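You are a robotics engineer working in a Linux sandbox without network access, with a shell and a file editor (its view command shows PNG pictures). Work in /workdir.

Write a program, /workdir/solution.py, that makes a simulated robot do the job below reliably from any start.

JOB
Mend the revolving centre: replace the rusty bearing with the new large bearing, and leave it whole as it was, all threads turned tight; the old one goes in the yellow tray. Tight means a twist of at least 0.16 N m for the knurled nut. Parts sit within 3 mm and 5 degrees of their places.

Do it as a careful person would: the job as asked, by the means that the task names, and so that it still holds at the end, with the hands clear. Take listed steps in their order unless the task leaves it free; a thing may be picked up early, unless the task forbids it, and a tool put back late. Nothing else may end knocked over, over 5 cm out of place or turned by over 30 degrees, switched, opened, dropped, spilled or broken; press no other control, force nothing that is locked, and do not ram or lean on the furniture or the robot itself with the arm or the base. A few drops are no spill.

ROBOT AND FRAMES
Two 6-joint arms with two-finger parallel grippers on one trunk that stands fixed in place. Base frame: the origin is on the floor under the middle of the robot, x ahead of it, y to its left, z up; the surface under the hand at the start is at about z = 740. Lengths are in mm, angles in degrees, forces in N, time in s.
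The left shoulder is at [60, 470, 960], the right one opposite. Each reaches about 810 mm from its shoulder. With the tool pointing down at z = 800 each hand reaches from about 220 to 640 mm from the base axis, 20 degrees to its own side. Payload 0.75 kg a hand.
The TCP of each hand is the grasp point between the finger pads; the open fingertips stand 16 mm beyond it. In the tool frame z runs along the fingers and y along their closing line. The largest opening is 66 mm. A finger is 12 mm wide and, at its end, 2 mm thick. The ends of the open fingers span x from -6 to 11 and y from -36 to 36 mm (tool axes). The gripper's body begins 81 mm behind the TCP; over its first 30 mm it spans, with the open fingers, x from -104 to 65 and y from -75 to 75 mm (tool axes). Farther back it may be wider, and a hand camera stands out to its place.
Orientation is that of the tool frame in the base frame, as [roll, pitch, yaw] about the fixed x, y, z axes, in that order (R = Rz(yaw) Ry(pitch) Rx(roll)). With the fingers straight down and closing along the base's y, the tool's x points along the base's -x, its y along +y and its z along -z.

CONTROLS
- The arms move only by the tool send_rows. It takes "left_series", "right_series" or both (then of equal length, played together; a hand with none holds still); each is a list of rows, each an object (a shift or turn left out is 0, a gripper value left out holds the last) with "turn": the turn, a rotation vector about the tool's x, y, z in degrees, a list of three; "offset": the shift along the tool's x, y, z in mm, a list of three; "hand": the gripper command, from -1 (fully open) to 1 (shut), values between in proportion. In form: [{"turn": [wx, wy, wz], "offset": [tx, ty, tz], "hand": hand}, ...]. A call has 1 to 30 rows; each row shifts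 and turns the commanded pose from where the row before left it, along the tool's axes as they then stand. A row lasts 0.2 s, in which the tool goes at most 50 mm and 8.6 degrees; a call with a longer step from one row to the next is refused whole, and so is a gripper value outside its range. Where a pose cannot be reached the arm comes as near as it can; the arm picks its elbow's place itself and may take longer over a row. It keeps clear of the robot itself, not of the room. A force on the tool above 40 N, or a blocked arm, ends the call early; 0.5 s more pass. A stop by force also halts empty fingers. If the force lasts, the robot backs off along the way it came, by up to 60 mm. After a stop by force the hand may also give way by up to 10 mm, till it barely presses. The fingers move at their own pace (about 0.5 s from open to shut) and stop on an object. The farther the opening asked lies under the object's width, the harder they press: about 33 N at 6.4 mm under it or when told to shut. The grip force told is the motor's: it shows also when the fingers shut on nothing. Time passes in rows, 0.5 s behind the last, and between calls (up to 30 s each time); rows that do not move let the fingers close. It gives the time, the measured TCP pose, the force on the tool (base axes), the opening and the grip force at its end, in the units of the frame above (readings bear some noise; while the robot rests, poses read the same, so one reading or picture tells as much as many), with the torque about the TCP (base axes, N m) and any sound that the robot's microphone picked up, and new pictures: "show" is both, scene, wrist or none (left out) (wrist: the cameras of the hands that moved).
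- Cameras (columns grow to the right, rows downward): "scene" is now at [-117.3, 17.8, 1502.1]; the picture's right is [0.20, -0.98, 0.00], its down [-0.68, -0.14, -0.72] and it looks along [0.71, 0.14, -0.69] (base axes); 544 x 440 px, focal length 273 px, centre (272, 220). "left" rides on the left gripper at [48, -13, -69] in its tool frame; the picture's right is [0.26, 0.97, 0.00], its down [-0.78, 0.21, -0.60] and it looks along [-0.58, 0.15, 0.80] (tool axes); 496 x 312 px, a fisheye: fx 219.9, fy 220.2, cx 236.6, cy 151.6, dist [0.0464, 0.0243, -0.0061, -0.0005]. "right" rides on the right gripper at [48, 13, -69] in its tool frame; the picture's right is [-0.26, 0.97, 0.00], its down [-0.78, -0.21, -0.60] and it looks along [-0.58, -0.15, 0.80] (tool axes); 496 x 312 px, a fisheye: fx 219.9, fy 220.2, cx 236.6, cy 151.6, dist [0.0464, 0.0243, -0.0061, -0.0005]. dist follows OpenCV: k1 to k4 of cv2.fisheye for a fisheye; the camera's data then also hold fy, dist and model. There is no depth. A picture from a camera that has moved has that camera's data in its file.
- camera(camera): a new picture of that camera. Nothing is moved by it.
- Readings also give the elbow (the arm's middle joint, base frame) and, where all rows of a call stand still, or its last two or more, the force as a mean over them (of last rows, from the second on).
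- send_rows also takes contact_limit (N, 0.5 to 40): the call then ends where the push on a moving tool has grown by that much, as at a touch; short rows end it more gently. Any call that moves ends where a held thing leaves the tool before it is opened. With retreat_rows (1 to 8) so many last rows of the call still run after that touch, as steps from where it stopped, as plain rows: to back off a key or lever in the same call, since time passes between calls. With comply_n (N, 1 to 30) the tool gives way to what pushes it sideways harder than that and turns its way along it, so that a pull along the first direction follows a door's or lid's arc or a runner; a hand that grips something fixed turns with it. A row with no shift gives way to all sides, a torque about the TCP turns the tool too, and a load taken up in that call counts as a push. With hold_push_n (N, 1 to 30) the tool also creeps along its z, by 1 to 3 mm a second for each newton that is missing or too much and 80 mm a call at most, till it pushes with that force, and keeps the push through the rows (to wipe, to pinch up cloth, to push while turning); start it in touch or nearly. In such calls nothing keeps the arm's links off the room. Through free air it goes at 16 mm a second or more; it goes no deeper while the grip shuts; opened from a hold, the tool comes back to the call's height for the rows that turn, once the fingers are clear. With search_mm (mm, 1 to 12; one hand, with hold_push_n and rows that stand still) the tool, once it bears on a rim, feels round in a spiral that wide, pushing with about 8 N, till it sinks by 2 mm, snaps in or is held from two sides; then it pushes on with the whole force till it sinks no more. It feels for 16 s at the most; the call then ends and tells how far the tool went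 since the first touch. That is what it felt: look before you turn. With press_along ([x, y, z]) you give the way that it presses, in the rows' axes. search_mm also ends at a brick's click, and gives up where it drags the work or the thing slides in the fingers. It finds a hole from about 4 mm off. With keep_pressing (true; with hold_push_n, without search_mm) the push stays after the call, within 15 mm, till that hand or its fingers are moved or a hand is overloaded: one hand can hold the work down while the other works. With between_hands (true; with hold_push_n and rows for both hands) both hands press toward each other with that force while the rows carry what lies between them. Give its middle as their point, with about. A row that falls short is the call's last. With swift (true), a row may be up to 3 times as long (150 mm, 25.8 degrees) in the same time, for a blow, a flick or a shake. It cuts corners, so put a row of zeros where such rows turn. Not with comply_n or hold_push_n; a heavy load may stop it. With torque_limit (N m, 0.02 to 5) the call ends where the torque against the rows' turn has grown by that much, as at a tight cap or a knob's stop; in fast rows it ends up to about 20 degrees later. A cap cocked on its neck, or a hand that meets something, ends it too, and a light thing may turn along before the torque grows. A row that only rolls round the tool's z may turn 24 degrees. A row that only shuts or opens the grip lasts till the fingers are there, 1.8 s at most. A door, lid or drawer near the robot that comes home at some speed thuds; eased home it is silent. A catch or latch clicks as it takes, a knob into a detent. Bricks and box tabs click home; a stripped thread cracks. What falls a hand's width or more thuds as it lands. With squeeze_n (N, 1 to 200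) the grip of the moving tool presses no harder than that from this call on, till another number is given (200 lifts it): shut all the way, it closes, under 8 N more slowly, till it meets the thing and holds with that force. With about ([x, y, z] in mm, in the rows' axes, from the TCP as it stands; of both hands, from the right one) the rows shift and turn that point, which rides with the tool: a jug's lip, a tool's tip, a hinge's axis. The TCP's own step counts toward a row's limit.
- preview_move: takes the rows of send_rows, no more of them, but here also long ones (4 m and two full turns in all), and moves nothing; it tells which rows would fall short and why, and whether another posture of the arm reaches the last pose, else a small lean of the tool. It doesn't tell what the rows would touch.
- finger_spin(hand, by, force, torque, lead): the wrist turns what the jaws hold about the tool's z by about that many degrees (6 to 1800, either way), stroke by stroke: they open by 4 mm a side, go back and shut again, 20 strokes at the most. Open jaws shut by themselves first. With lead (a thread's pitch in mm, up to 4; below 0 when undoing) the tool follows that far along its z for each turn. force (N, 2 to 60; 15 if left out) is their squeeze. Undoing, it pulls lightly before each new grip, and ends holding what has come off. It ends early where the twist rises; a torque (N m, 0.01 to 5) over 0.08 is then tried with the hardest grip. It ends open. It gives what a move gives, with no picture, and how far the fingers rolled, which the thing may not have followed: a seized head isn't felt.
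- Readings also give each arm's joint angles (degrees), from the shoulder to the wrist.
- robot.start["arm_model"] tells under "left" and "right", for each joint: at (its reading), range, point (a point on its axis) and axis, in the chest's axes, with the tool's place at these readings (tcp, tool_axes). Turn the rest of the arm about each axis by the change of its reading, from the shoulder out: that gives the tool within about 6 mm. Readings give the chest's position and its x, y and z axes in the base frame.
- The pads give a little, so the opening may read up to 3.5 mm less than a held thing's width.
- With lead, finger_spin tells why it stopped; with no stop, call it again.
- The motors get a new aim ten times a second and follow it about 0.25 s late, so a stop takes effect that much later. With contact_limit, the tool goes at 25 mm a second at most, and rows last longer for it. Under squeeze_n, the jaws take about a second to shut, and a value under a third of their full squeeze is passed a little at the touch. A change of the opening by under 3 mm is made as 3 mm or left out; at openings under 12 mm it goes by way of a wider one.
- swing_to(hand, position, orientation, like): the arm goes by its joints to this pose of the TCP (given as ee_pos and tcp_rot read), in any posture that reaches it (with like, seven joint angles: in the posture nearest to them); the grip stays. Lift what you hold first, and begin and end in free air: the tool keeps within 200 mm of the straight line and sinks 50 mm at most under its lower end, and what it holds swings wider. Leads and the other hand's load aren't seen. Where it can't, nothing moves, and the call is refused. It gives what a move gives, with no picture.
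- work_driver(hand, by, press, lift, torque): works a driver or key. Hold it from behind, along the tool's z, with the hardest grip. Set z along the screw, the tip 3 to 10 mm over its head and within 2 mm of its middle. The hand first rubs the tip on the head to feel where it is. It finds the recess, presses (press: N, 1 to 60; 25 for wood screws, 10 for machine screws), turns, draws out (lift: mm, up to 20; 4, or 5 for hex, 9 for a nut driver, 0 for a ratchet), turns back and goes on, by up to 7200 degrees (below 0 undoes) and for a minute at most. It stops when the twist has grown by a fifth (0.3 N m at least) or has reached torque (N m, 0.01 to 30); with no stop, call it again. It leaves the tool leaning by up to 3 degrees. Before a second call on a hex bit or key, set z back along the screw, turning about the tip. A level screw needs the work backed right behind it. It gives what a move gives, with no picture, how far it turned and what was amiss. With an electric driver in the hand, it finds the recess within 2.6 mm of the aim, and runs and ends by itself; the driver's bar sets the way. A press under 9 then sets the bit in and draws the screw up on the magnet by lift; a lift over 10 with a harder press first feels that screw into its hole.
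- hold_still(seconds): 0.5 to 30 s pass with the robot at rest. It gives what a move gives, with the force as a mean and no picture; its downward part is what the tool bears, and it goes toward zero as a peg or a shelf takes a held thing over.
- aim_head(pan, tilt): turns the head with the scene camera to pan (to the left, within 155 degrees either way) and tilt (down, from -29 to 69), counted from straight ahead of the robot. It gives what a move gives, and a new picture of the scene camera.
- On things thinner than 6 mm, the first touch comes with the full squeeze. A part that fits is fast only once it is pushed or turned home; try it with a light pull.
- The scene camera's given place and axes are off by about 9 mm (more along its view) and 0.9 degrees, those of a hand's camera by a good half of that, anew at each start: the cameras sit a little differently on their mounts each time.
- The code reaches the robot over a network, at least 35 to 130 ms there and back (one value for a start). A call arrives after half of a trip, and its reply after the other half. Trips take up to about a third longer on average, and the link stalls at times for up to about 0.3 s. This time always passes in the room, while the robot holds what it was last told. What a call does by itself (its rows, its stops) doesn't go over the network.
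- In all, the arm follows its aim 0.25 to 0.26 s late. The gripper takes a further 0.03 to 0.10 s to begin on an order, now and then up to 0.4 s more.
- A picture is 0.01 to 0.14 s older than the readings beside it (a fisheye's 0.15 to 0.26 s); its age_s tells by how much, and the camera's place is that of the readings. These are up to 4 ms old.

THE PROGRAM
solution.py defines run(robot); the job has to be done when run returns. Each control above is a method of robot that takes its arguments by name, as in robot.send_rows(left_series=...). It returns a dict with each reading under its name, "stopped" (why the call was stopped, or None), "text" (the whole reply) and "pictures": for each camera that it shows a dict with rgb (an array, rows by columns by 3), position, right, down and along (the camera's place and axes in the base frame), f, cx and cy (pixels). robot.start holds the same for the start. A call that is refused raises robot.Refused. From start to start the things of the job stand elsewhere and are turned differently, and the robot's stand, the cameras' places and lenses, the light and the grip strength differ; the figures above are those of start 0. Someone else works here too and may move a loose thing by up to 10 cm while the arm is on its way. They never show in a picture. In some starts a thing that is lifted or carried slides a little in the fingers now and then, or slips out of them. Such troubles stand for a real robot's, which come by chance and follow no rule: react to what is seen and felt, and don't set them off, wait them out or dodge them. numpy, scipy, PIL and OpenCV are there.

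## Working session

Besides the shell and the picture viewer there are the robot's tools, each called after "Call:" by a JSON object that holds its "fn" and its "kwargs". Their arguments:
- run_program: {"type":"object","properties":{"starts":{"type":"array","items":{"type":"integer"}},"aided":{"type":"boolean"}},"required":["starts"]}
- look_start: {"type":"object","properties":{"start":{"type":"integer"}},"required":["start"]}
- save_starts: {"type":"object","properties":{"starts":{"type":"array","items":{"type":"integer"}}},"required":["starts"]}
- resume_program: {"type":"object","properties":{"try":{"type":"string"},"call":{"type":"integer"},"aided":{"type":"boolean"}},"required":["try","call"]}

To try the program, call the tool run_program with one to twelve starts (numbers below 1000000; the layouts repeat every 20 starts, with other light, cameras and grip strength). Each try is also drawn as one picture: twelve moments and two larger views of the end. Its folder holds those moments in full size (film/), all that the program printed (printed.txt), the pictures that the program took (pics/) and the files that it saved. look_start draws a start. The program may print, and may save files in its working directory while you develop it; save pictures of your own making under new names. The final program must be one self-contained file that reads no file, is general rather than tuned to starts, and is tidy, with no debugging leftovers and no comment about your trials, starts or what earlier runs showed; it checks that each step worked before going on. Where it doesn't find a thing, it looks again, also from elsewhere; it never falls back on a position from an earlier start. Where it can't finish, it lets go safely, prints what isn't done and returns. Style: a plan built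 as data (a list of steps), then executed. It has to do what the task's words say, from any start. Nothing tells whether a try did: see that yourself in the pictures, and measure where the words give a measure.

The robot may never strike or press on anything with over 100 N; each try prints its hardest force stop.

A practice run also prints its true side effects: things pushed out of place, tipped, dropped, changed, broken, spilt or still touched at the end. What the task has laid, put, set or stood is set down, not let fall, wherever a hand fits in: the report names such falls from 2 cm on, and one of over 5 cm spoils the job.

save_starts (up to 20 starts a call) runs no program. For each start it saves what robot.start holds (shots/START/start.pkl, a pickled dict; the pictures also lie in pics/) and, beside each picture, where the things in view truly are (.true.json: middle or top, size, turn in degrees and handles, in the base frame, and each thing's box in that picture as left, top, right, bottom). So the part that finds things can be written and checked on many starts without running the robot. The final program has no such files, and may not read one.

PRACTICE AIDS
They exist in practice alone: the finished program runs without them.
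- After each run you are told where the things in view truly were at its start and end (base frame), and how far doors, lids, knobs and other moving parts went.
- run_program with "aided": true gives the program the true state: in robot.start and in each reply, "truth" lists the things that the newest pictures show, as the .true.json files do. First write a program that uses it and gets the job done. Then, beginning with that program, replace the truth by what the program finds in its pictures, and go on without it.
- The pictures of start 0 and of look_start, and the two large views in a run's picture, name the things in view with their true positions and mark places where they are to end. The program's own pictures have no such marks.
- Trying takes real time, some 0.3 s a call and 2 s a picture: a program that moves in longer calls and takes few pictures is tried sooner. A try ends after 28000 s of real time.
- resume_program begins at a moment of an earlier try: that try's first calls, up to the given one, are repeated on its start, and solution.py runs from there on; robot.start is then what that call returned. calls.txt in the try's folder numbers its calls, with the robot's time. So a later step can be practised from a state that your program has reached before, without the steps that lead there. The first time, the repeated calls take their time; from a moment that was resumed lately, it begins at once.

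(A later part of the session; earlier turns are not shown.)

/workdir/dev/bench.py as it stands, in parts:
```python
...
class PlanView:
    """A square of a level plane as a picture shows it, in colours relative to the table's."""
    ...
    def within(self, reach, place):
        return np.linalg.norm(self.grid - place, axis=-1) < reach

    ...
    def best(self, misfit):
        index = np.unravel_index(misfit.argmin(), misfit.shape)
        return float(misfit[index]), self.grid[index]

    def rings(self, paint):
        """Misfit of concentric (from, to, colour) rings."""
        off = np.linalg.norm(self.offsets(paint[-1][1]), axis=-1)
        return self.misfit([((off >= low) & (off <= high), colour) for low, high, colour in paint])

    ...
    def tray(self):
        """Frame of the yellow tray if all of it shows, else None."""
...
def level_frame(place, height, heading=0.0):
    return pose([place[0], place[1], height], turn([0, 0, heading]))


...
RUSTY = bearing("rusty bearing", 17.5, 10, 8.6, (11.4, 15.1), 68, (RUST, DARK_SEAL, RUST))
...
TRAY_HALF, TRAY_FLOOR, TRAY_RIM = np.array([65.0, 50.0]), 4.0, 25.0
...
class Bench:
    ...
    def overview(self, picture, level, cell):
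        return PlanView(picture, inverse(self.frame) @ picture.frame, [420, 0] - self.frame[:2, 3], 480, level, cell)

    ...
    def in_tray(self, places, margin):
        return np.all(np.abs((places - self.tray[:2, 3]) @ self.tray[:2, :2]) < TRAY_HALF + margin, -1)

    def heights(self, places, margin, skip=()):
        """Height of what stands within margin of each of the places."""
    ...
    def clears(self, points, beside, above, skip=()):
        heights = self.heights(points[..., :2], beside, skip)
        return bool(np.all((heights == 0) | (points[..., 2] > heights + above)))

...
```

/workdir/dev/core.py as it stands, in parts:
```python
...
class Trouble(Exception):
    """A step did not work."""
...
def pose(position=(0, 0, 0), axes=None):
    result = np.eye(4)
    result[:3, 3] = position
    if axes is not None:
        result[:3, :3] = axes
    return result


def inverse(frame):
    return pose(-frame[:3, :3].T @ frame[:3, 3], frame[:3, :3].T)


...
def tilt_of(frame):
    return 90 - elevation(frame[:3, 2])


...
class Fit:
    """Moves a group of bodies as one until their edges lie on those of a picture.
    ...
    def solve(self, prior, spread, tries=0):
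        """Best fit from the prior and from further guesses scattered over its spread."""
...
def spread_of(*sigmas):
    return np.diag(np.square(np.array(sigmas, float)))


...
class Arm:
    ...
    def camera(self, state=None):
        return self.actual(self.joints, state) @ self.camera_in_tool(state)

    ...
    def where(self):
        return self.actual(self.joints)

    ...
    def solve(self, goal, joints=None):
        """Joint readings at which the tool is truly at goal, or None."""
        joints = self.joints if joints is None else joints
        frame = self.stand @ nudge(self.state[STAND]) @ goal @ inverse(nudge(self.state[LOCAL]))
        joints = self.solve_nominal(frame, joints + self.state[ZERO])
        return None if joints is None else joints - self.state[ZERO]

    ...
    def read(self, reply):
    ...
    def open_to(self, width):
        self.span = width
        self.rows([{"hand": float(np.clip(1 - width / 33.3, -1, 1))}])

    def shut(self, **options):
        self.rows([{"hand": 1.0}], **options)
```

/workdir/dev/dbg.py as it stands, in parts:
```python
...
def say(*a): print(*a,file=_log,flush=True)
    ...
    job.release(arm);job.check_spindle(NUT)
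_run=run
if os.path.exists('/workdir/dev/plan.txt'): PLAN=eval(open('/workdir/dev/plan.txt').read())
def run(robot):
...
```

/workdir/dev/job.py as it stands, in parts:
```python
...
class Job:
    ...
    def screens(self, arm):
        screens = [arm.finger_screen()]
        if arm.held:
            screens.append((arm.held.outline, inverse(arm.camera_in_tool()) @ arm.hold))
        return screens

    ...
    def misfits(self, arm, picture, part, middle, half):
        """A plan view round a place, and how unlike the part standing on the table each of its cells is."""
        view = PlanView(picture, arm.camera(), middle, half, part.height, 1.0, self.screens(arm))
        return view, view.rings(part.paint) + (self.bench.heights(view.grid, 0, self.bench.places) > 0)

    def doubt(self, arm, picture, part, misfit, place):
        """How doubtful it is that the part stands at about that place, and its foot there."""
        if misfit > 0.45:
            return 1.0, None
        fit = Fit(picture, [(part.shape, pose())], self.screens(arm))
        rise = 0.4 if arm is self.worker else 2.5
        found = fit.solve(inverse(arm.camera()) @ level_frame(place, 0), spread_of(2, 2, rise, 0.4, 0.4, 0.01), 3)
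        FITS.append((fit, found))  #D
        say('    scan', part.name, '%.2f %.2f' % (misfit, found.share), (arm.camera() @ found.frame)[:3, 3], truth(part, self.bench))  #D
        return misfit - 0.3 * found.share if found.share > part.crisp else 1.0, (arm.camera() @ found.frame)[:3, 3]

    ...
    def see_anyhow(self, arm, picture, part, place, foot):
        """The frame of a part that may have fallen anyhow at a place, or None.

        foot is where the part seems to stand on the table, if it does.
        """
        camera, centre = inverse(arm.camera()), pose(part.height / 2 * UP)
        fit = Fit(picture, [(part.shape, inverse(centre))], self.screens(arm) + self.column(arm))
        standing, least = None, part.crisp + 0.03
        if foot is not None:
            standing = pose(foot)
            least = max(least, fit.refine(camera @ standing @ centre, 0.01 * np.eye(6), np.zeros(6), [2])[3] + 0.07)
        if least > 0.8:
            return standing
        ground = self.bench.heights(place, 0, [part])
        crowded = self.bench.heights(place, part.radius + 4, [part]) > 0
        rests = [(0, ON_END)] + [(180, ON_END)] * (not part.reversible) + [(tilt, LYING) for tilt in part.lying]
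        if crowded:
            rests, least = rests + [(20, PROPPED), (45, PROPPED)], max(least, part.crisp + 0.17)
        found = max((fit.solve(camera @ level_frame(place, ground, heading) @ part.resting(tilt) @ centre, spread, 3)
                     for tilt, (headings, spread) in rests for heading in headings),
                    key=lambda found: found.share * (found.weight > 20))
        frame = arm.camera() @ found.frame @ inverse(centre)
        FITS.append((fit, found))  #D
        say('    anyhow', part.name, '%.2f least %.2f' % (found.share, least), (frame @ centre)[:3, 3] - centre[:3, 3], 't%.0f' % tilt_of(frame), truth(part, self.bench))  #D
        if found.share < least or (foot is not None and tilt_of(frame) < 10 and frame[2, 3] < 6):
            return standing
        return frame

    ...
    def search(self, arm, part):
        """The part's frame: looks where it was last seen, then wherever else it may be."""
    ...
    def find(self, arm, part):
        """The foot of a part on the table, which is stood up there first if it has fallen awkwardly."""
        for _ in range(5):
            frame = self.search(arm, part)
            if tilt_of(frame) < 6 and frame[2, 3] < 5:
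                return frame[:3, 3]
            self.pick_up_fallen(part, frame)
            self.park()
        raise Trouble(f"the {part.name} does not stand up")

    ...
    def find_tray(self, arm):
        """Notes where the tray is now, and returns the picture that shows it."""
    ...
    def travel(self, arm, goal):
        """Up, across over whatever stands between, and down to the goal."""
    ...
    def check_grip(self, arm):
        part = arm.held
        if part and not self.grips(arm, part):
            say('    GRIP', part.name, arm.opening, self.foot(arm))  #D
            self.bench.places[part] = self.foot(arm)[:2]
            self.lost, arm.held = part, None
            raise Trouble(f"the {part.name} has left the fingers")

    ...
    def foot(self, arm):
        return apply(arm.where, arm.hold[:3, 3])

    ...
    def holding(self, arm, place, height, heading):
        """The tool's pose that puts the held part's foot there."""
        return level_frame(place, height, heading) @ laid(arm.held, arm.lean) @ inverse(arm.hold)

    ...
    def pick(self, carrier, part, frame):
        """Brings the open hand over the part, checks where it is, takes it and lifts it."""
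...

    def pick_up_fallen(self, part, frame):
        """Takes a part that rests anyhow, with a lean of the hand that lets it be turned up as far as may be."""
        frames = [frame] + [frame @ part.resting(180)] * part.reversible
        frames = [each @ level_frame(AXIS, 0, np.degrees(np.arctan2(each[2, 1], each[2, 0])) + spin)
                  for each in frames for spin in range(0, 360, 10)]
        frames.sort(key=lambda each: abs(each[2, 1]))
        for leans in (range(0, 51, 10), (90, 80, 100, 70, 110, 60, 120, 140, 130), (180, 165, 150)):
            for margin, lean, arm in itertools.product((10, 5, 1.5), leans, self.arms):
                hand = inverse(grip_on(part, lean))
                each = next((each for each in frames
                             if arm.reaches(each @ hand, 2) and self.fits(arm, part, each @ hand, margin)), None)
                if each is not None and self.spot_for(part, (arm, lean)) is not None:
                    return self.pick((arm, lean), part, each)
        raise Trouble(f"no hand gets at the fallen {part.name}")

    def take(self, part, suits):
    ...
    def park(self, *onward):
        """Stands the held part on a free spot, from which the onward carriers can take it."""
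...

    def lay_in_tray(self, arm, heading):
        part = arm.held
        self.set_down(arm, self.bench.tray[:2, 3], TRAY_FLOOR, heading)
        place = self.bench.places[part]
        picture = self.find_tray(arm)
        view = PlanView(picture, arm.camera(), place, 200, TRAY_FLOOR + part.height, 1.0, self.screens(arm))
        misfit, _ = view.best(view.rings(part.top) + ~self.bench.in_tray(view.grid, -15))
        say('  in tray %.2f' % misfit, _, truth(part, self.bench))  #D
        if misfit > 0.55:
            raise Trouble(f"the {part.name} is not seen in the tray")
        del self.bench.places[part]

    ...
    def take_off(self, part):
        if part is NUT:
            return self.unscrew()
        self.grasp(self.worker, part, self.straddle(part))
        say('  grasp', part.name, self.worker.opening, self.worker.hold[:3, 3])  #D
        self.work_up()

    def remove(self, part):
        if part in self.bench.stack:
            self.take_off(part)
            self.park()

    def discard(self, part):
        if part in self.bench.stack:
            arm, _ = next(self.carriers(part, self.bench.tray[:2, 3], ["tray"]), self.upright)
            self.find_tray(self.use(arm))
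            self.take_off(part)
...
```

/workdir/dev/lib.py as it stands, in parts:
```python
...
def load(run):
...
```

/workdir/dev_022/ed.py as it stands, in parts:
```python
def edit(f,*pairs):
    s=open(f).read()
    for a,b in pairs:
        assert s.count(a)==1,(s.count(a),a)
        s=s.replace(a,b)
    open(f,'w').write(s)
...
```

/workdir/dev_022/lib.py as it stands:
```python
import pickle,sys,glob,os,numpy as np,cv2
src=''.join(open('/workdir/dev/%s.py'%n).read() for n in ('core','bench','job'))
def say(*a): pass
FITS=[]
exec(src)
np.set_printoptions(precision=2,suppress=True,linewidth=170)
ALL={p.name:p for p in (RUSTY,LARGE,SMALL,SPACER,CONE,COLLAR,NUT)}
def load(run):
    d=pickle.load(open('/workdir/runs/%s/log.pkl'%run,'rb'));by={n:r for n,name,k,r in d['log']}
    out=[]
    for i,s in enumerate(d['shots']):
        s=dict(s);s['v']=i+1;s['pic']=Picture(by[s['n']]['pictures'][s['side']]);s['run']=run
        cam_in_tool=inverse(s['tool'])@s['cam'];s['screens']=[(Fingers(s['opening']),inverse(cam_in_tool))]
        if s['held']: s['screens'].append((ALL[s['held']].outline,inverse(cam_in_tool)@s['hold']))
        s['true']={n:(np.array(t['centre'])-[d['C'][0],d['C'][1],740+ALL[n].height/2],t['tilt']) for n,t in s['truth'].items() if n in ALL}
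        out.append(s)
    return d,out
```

```bash
cd /workdir && rm -f dev/faults.txt; echo ==218; awk '/STEP 6/{f=1} /STEP 7/{f=0} f' runs/036_start218/log.txt | grep -E 'INJ|GRIP|TROUB|anyhow|again|picked|down|search|MISS' | cut -c1-140 | head -24; awk '/STEP 12/{f=1} f' runs/036_start218/log.txt | grep -E 'INJ|GRIP|TROUB|anyhow|again|picked|down|search|MISS|changes|blob' | cut -c1-200 | head -26; echo ==223; grep -E 'INJ|GRIP|TROUB|anyhow (cone|rus)|again (cone|rus)|picked|down c|MISS|SOUND|blob rus' runs/036_start223/log.txt | cut -c1-150 | head -44
```

```text
==218
  down rusty bearing [-155.1 -148.9   -0.6] 0 4 [-1.  2.  1.]
    again rusty bearing 0.78 [ 0.2  0.4 -0.3  0.3 -0.3 -0. ] [-158.5 -148.3   -0.9] [-154. -150.    0.] t0
  picked rusty bearing right lean 0 op 33.8 [ 1.5  0.  16.8]
    INJECT rusty bearing 4 7
    GRIP rusty bearing 0.0 [  -5.5 -263.1   19.4]
TROUBLE discard the rusty bearing has left the fingers
    search rusty bearing [  20. -256.] [   8. -254.    4.] t0
    anyhow rusty bearing 0.81 least 0.62 [   1.  -256.4    2.7] t1 [   8. -254.    4.] t0
    search rusty bearing [  20. -256.] [   8. -254.    4.] t0
    anyhow rusty bearing 0.82 least 0.62 [   1.  -256.6    2.8] t1 [   8. -254.    4.] t0
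    search rusty bearing [  20. -256.] [   8. -254.    4.] t0
    anyhow rusty bearing 0.83 least 0.62 [   0.9 -256.5    2.9] t1 [   8. -254.    4.] t0
    search rusty bearing [ 91.9 -91.9] [   8. -254.    4.] t0
    search rusty bearing [ 49.5 -49.5] [   8. -254.    4.] t0
    search rusty bearing [70.  0.] [   8. -254.    4.] t0
    search rusty bearing [130.   0.] [   8. -254.    4.] t0
    search rusty bearing [49.5 49.5] [   8. -254.    4.] t0
    search rusty bearing [91.9 91.9] [   8. -254.    4.] t0
    search rusty bearing [-108.    4.] [   8. -254.    4.] t0
    search rusty bearing [112.  36.] [   8. -254.    4.] t0
    search rusty bearing [  20. -256.] [   8. -254.    4.] t0
    anyhow rusty bearing 0.83 least 0.62 [   0.8 -256.5    2.7] t1 [   8. -254.    4.] t0
    search rusty bearing [ 91.9 -91.9] [   8. -254.    4.] t0
    search rusty bearing [-96.  76.] [   8. -254.    4.] t0
    again knurled nut 0.79 [ 0.2  0.1 -0.6  0.2  0.4  0. ] [-125.   145.8   -0.7] [-126.  145.    0.] t0
  picked knurled nut left lean 6 op 26.9 [ 1.   0.  18.5]
  down knurled nut [-108.4   75.2   -0.6] 0 4 [-3.  2. 10.]
    again knurled nut 0.71 [-0.2 -0.5 -0.2 -0.2  0.1 -0. ] [-108.7   75.8   -0.4] [-109.   75.    0.] t0
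  picked knurled nut left lean 0 op 26.2 [ 2.1  0.  17.8]
    INJECT knurled nut 6 9
    GRIP knurled nut 0.0 [-111.5   75.6  134. ]
TROUBLE fasten the knurled nut has left the fingers
    changes [-200.  284.]2.5 [  16. -264.]2.8e [100. -28.]1.2 [112.  36.]3.1e
    search knurled nut [-111.5   75.6] [-209.  283.    7.] t90
    blob knurled nut 0.61 [-95.5  44.6]
    search knurled nut [-200.  284.] [-209.  283.    7.] t90
    blob knurled nut 0.35 [-203.  285.]
    anyhow knurled nut 0.84 least 0.48 [-207.4  284.6    6.9] t90 [-209.  283.    7.] t90
    again knurled nut 0.70 [-0.   0.1 -0.7 -0.2 -0.1 -0. ] [-208.   284.4    6.9] [-209.  283.    7.] t90
  picked knurled nut left lean 50 op 26.9 [10.6  0.  17.9]
    INJECT knurled nut 8 11
    GRIP knurled nut 0.0 [-114.2  181.8   53.5]
TROUBLE recover the knurled nut has left the fingers
    changes [  16. -264.]2.8e [100. -28.]1.2 [112.  36.]3.1e
    search knurled nut [-114.2  181.8] [-116.  341.    7.] t90
    blob knurled nut 0.57 [-88.2 158.8]
    search knurled nut [100. -28.] [-116.  341.    7.] t90
    blob knurled nut 0.56 [ 92. -62.]
    search knurled nut [49.5 49.5] [-116.  341.    7.] t90
    blob knurled nut 0.55 [71.5 22.5]
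==223
    INJECT cone head 10 13
    GRIP cone head 9.2 [  0.7  -1.2 119.2]
TROUBLE remove the cone head has left the fingers
    INJECT cone head 5 8
    GRIP cone head 0.0 [ -2.2 110.6 168.8]
TROUBLE remove the cone head has left the fingers
    SOUND ['heard: thud']
    anyhow cone head 0.00 least 0.33 [ 35.8 119.6   0. ] t0 [ 482. -101. -737.] t90
    anyhow cone head 0.00 least 0.33 [78.5 67.5  0. ] t0 [ 482. -101. -737.] t90
    anyhow cone head 0.00 least 0.33 [79.9 71.9  0. ] t0 [ 482. -101. -737.] t90
    anyhow cone head 0.44 least 0.33 [87.9  0.8  6.7] t120 [ 482. -101. -737.] t90
    again cone head 0.19 [-3.4  3.8  7.2 -0.7 -0.5  0. ] [79.1  2.6  7.7] [ 482. -101. -737.] t90
TROUBLE recover the cone head is no longer where it was
    INJECT rusty bearing 15 18
    SOUND ['heard: thud']
    GRIP rusty bearing 0.0 [-141.1 -180.5  119.5]
TROUBLE discard the rusty bearing has left the fingers
    blob rusty bearing 0.50 [-142. -183.]
    blob rusty bearing 0.51 [-142.1 -182.5]
    blob rusty bearing 0.58 [ 76.5 -27.5]
    blob rusty bearing 0.54 [ 97.9 -57.9]
    blob rusty bearing 0.50 [-120.   30.]
    blob rusty bearing 0.49 [121.  17.]
    blob rusty bearing 0.55 [129.  50.]
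    blob rusty bearing 0.50 [-159.   83.]
    blob rusty bearing 0.59 [-81. 110.]
    blob rusty bearing 0.55 [132.  60.]
    blob rusty bearing 0.57 [69. 48.]
    blob rusty bearing 0.53 [-31. 134.]
    blob rusty bearing 0.57 [55. 31.]
    blob rusty bearing 0.57 [72.5 56.5]
    blob rusty bearing 0.58 [122.9  85.9]
TROUBLE recover the rusty bearing is not to be found
    blob rusty bearing 0.51 [-142. -182.]
    blob rusty bearing 0.49 [-143.1 -183.5]
    anyhow rusty bearing 0.84 least 0.62 [-141.2 -197.3   21.7] t62 [-141. -182.    4.] t0
    again rusty bearing 0.37 [ -4.8   1.  -12.8   0.1   0.    0. ] [-140.5 -183.8   19.5] [-141. -182.    4.] t0
    MISS rusty bearing 0.0 [-141. -182.    4.] t0
TROUBLE discard the fingers missed the rusty bearing
    blob rusty bearing 0.56 [ -88. -153.]
    blob rusty bearing 0.55 [-248. -146.]
    blob rusty bearing 0.58 [ -43. -155.]
    blob rusty bearing 0.59 [-144.  -75.]
    blob rusty bearing 0.55 [ 83.5 -54.5]
```

```bash
cd /workdir && cat > dev/an14.py <<'E'
exec(open('/workdir/dev/lib.py').read())
rows=[]
for run in sorted(os.path.basename(p) for p in glob.glob('/workdir/runs/03[36]_*')):
    d,S=load(run);n=0
    for s in S:
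        if 'rusty bearing' not in s['true'] or s['held']=='rusty bearing': continue
        p,t=s['true']['rusty bearing']
        if not(3<p[2]<5.5 and t%180<3): continue
        dist=np.linalg.norm(s['cam'][:3,3]-p)
        v=PlanView(s['pic'],s['cam'],p,135,10,1.0,s['screens'])
        if dist>260 or not v.seen[v.within(20,p[:2])].all(): continue
        near=v.within(12,p[:2]);n+=1
        if n>3: break
        m=[v.best(v.rings(q)+~near) for q in (RUSTY.paint,RUSTY.paint[:-1],RUSTY.top)]
        place=m[2][1];f=Fit(s['pic'],[(RUSTY.shape,pose())],s['screens']).solve(inverse(s['cam'])@level_frame(place,4),spread_of(2,2,.4,.4,.4,.01),3)
        off=np.linalg.norm(v.grid-place,axis=-1)
        rows.append([dist,*[x[0] for x in m],f.share,np.linalg.norm((s['cam']@f.frame)[:2,3]-p[:2]),*np.median(v.tone[off<6],0),*np.median(v.tone[(off>21)&(off<26)],0),v.best(v.rings(RUSTY.top)+v.within(20,p[:2])+~v.within(60,p[:2]))[0]])
R=np.array(rows);print(len(R),'dist paint nosurround top share err hole(3) surround(3) other');print(np.percentile(R,[0,10,50,90,100],axis=0))
E
python3 dev/an14.py; awk '/STEP 6/{f=1} /STEP 7/{f=0} f' runs/036_start218/log.txt | grep -vE '^   v|scan|blob|changes' | tail -9 | cut -c1-150
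```

```text
14 dist paint nosurround top share err hole(3) surround(3) other
[[132.23   0.45   0.34   0.17   0.58   0.35   0.48  -0.15  -1.2    0.57   0.14  -0.76   0.49]
 [132.84   0.46   0.35   0.17   0.63   1.98   0.53  -0.15  -1.2    0.66   0.17  -0.69   0.56]
 [144.8    0.49   0.38   0.24   0.71   5.43   0.65   0.11  -1.2    0.89   0.31  -0.32   0.6 ]
 [249.18   0.55   0.48   0.36   0.79   8.14   0.81   0.26  -1.     1.04   0.37  -0.25   0.6 ]
 [254.21   0.57   0.5    0.41   0.82   8.4    0.9    0.31  -0.98   1.08   0.39  -0.23   0.63]]
  down rusty bearing [-156.3 -148.3   -0.6] 0 4 [-1.  2.  1.]
    again rusty bearing 0.80 [-0.2  0.6 -0.3  0.2 -0.3 -0. ] [-160.4 -147.1   -1. ] [-156. -149.    0.] t0
    settle [ 0.4  0.1 -0.8] 1
  picked rusty bearing right lean 0 op 33.4 [ 1.9  0.  17.9]
    strays 0 536
    held 0.77 [ 0.5 -0.1 -0.4 -0.1 -1.5 -0. ] truth [   1. -259.   24.] t0 est [  -5.8 -261.    21.7] hold [-0.4 -0.1  1.3]
  down rusty bearing [  -5.4 -260.2    1.9] 4.0 8 [-0.  1.  5.]
  tray [  -6.2 -262.6] [  -5.7 -262.2]
  in tray 0.33 [  -4.4 -261.2] [   2. -258.    4.] t0
```

```bash
cd /workdir && python3 dev/mock.py $(seq 20 29) > /tmp/before.txt 2>&1; python3 - <<'E'
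import sys;sys.path.insert(0,'/workdir/dev')
from ed import *
C,B,J='/workdir/dev/core.py','/workdir/dev/bench.py','/workdir/dev/job.py'
edit(B,('np.all((heights == 0) | (points','np.all((heights <= TRAY_FLOOR) | (points'),
('[420, 0] - self.frame[:2, 3], 480, level, cell)','[420, 0] - self.frame[:2, 3], 552, level, cell)'))
edit(J,('''        """A plan view round a place, and how unlike the part standing on the table each of its cells is."""
        view = PlanView(picture, arm.camera(), middle, half, part.height, 1.0, self.screens(arm))
        return view, view.rings(part.paint) + (self.bench.heights(view.grid, 0, self.bench.places) > 0)
''','''        """A plan view round a place, and how unlike the standing part each of its cells is."""
        view = PlanView(picture, arm.camera(), middle, half, part.height, 1.0, self.screens(arm))
        misfit = view.rings(part.paint) + (self.bench.heights(view.grid, 0, self.bench.places) > 0)
        if part is RUSTY:
            misfit = np.where(self.bench.in_tray(view.grid, -part.radius), view.rings(part.top), misfit)
        return view, misfit
'''),
('''        found = fit.solve(inverse(arm.camera()) @ level_frame(place, 0), spread_of(2, 2, rise, 0.4, 0.4, 0.01), 3)
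''','''        standing = level_frame(place, TRAY_FLOOR * self.bench.in_tray(place, 0))
        found = fit.solve(inverse(arm.camera()) @ standing, spread_of(2, 2, rise, 0.4, 0.4, 0.01), 3)
'''),
('''(foot is not None and tilt_of(frame) < 10 and frame[2, 3] < 6)''','''(foot is not None and tilt_of(frame) < 10 and frame[2, 3] < foot[2] + 6)'''),
('''            if tilt_of(frame) < 6 and frame[2, 3] < 5:
                return frame[:3, 3]
            self.pick_up_fallen(part, frame)
            self.park()
''','''            if tilt_of(frame) < 6 and frame[2, 3] < 5 and not self.bench.in_tray(frame[:2, 3], 0):
                return frame[:3, 3]
            way = self.way_to_fallen(part, frame)
            if way is None:
                raise Trouble(f"no hand gets at the fallen {part.name}")
            self.pick(*way)
            self.park()
'''),
('''    def pick_up_fallen(self, part, frame):
        """Takes a part that rests anyhow, with a lean of the hand that lets it be turned up as far as may be."""
''','''    def way_to_fallen(self, part, frame):
        """How to pick a part that rests anyhow so that it can be turned up as far as may be, or None."""
'''),
('''                    return self.pick((arm, lean), part, each)
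        raise Trouble(f"no hand gets at the fallen {part.name}")
''','''                    return (arm, lean), part, each
        return None
'''),
('''    def lay_in_tray(self''','''    def stuck_in_tray(self, part):
        """Whether the part has fallen into the tray, where no hand gets at it to set it down anew."""
        places = self.bench.places
        if part not in places or not self.bench.in_tray(places[part], 0):
            return False
        self.find_tray(self.busy)
        frame = self.search(self.busy, part)
        return self.bench.in_tray(places[part], -10) and self.way_to_fallen(part, frame) is None

    def lay_in_tray(self'''),
('''            self.take_off(part)
        for _ in range(4):
''','''            self.take_off(part)
        elif self.stuck_in_tray(part):
            print(f"the {part.name} has slipped into the tray and stays where it fell")
            del self.bench.places[part]
            return
        for _ in range(4):
'''))
edit('/workdir/dev/dbg.py',('_run=run\n','''def drop_once(job):
    rng=np.random.default_rng(int(abs(1000*sum(job.robot.start['left_ee_pos']+job.robot.start['left_joint angles'])+job.robot.start['pictures']['left']['rgb'].sum())))
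    def lay(arm,heading):
        del job.lay_in_tray
        job.travel(arm,job.holding(arm,job.bench.tray[:2,3]+rng.uniform(-15,15,2),rng.uniform(55,110),heading))
        say('    INJECT drop',job.foot(arm));arm.open_to(50);arm.shut();job.check_grip(arm)
    job.lay_in_tray=lay
_run=run
'''))
E
bash dev/build.sh dev; python3 dev/mock.py $(seq 20 29) > /tmp/after.txt 2>&1; diff <(sed -E 's/cpu[0-9]+//' /tmp/before.txt) <(sed -E 's/cpu[0-9]+//' /tmp/after.txt) | cut -c1-220 | head -20;  python3 dev/mock.py $(seq 30 39) | cut -c1-30 | tr '\n' ';'
```

```text
1,10c1,10
< 20 t856  elbow24 j5 32 knu>l[-104   72] fla>l[-56 120] con>l[-136   -8] sma>l[-152  120] bra>l[-184   56] rus>l[-200 -120] PICK rus r lean0 j45 [-0. 70.] rus>r[ -78 -252] PICK lar l lean27 j45 [-0. 46.] lar>l[-88 184]
< 21 t687  elbow25 j5 27 knu>l[-110   64] fla>l[-62 112] con>l[-142  -16] sma>l[-110  160] bra>l[-174   80] rus>l[ -92 -120] PICK lar l lean9 j45 [ 2. 67.] lar>l[  2 144]
< 22 t738  elbow25 j5 31 knu>l[-106   68] fla>l[-58 116] con>l[-154  132] sma>l[-90 180] bra>l[  6 132] rus>l[-138  -63] PICK lar l lean30 j45 [-22.  50.] lar>l[-10 196]
< 23 t688  elbow25 j5 28 knu>l[-98  78] fla>l[-50 126] con>l[-130   -2] sma>l[-178   62] bra>l[-114  142] rus>l[-151 -155] PICK lar l lean3 j45 [-0. 74.] lar>l[ 30 126]
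< 24 t642  elbow25 j5 27 knu>l[-108   88] fla>l[-44 120] con>l[-140  -24] sma>l[ 20 136] bra>l[-44 184] rus>l[ -53 -187]
< 25 t824  elbow24 j5 30 knu>l[-108   82] fla>l[-60 130] con>l[-140    2] sma>l[-140  146] bra>l[  4 130] rus>l[-220  -46] PICK rus r lean0 j45 [-0. 68.] rus>r[-148 -194] PICK lar l lean24 j45 [-12.  53.] lar>l[-188   82
< 26 t805  elbow24 j5 33 knu>l[-94  88] fla>l[-46 136] con>l[-174   72] sma>l[-126  152] bra>l[ 18 136] rus>l[-158  -72] PICK rus r lean0 j45 [-0. 69.] rus>r[  15 -182]
< 27 t776  elbow24 j5 29 knu>l[-98 104] fla>l[-162   72] con>l[-18 136] sma>l[-130  168] bra>l[-162    8] rus>l[-146  -88] PICK rus r lean0 j45 [-0. 70.] rus>r[-107 -270]
< 28 t710  elbow24 j5 27 knu>l[-108   74] fla>l[-60 122] con>l[-140   -6] sma>l[  4 138] bra>l[-44 186] rus>l[-156 -134] PICK rus r lean0 j45 [-0. 70.] rus>r[ -20 -332]
< 29 t830  elbow24 j5 31 knu>r[ -98 -104] fla>r[ -34 -136] con>r[  46 -136] sma>r[ -82 -184] bra>r[-162 -120] rus>r[  -2 -200] PICK rus r lean3 j45 [-0. 45.] rus>r[ -88 -315]
---
> 20 t852  elbow24 j5 32 knu>l[-112   64] fla>l[-64 112] con>l[-160  128] sma>l[-144    0] bra>l[-192   48] rus>l[-208 -112] PICK rus r lean0 j45 [-0. 70.] rus>r[ -78 -252] PICK lar l lean27 j45 [-0. 46.] lar>l[-16 160]
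> 21 t696  elbow25 j5 27 knu>l[-102   88] fla>l[-134   24] con>l[-38 136] sma>l[-198   56] bra>l[-118  152] rus>l[ -92 -121] PICK lar l lean9 j45 [ 2. 67.] lar>l[-198  -24]
> 22 t738  elbow25 j5 30 knu>l[-114   76] fla>l[-66 124] con>l[-162  140] sma>l[ -2 140] bra>l[-82 188] rus>l[-138  -63] PICK lar l lean30 j45 [-22.  50.] lar>l[-18 220]
> 23 t693  elbow25 j5 27 knu>l[-106   70] fla>l[-58 118] con>l[-138  -10] sma>l[-106  166] bra>l[-170   86] rus>l[-151 -155] PICK lar l lean3 j45 [-0. 74.] lar>l[  6 150]
> 24 t640  elbow25 j5 27 knu>l[-100   80] fla>l[-52 128] con>l[-148    0] sma>l[ 12 144] bra>l[-52 192] rus>l[ -53 -187]
> 25 t823  elbow24 j5 30 knu>l[-100   90] fla>l[-36 122] con>l[-132   10] sma>l[-132  154] bra>l[-180   74] rus>l[-164  -70] PICK rus r lean0 j45 [-0. 68.] rus>r[-148 -194] PICK lar l lean24 j45 [-12.  53.] lar>l[-68 186
> 26 t799  elbow24 j5 33 knu>l[-102   80] fla>l[-54 128] con>l[-150  144] sma>l[-166   48] bra>l[ 10 128] rus>l[-166  -64] PICK rus r lean0 j45 [-0. 70.] rus>r[  15 -182]
> 27 t773  elbow24 j5 29 knu>l[-106   96] fla>l[-42 128] con>l[-186   80] sma>l[-138  160] bra>l[-154    0] rus>l[-154  -80] PICK rus r lean0 j45 [-0. 70.] rus>r[-107 -270]
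30 t720 cpu9 elbow24 j5 30 knu;31 t847 cpu7 elbow24 j5 34 knu;32 t711 cpu6 elbow25 j5 29 knu;33 t712 cpu8 elbow24 j5 28 knu;34 t797 cpu8 elbow24 j5 29 knu;35 t641 cpu10 elbow25 j5 27 kn;36 t778 cpu7 elbow24 j5 25 knu;37 t789 cpu7 elbow24 j5 28 knu;38 t709 cpu7 elbow24 j5 27 knu;39 t729 cpu10 elbow24 j5 28 kn;
```

```bash
cd /workdir; ls; ls dev; wc -l dev/*.py solution.py
```

```text
__pycache__
dev
dev_022
pics
runs
shots
solution.py
start0
an1.py
an10.py
an11.py
an12.py
an13.py
an14.py
an2.py
an3.py
an4.py
an5.py
an6.py
an7.py
an8.py
an9.py
bench.py
build.sh
cal_finger.py
cal_parts.py
cal_stand.py
cam.py
core.py
core_v1.py
dbg.py
ed.py
exp1.py
exp2.py
exp3.py
exp4.py
exp5.py
exp6.py
exp7.py
exp8.py
exp9.py
exp_base.py
final_034.py
fit.py
job.py
job_v1.py
kin.py
lib.py
mock.py
mont.py
plan_knock.txt
plot.py
resume.txt
st.py
standfit.pkl
sum.sh
    21 dev/an1.py
    22 dev/an10.py
    17 dev/an11.py
    11 dev/an12.py
     7 dev/an13.py
    18 dev/an14.py
    27 dev/an2.py
    28 dev/an3.py
     7 dev/an4.py
    14 dev/an5.py
    22 dev/an6.py
    15 dev/an7.py
    18 dev/an8.py
    32 dev/an9.py
   277 dev/bench.py
    62 dev/cal_finger.py
    34 dev/cal_parts.py
    92 dev/cal_stand.py
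    36 dev/cam.py
   777 dev/core.py
   656 dev/core_v1.py
   145 dev/dbg.py
     9 dev/ed.py
    40 dev/exp1.py
    58 dev/exp2.py
    77 dev/exp3.py
    87 dev/exp4.py
    24 dev/exp5.py
   117 dev/exp6.py
    37 dev/exp7.py
    30 dev/exp8.py
    31 dev/exp9.py
   109 dev/exp_base.py
  1912 dev/final_034.py
    37 dev/fit.py
   921 dev/job.py
   569 dev/job_v1.py
    29 dev/kin.py
    22 dev/lib.py
   124 dev/mock.py
    20 dev/mont.py
    17 dev/plot.py
     7 dev/st.py
  2120 solution.py
  8735 total
```

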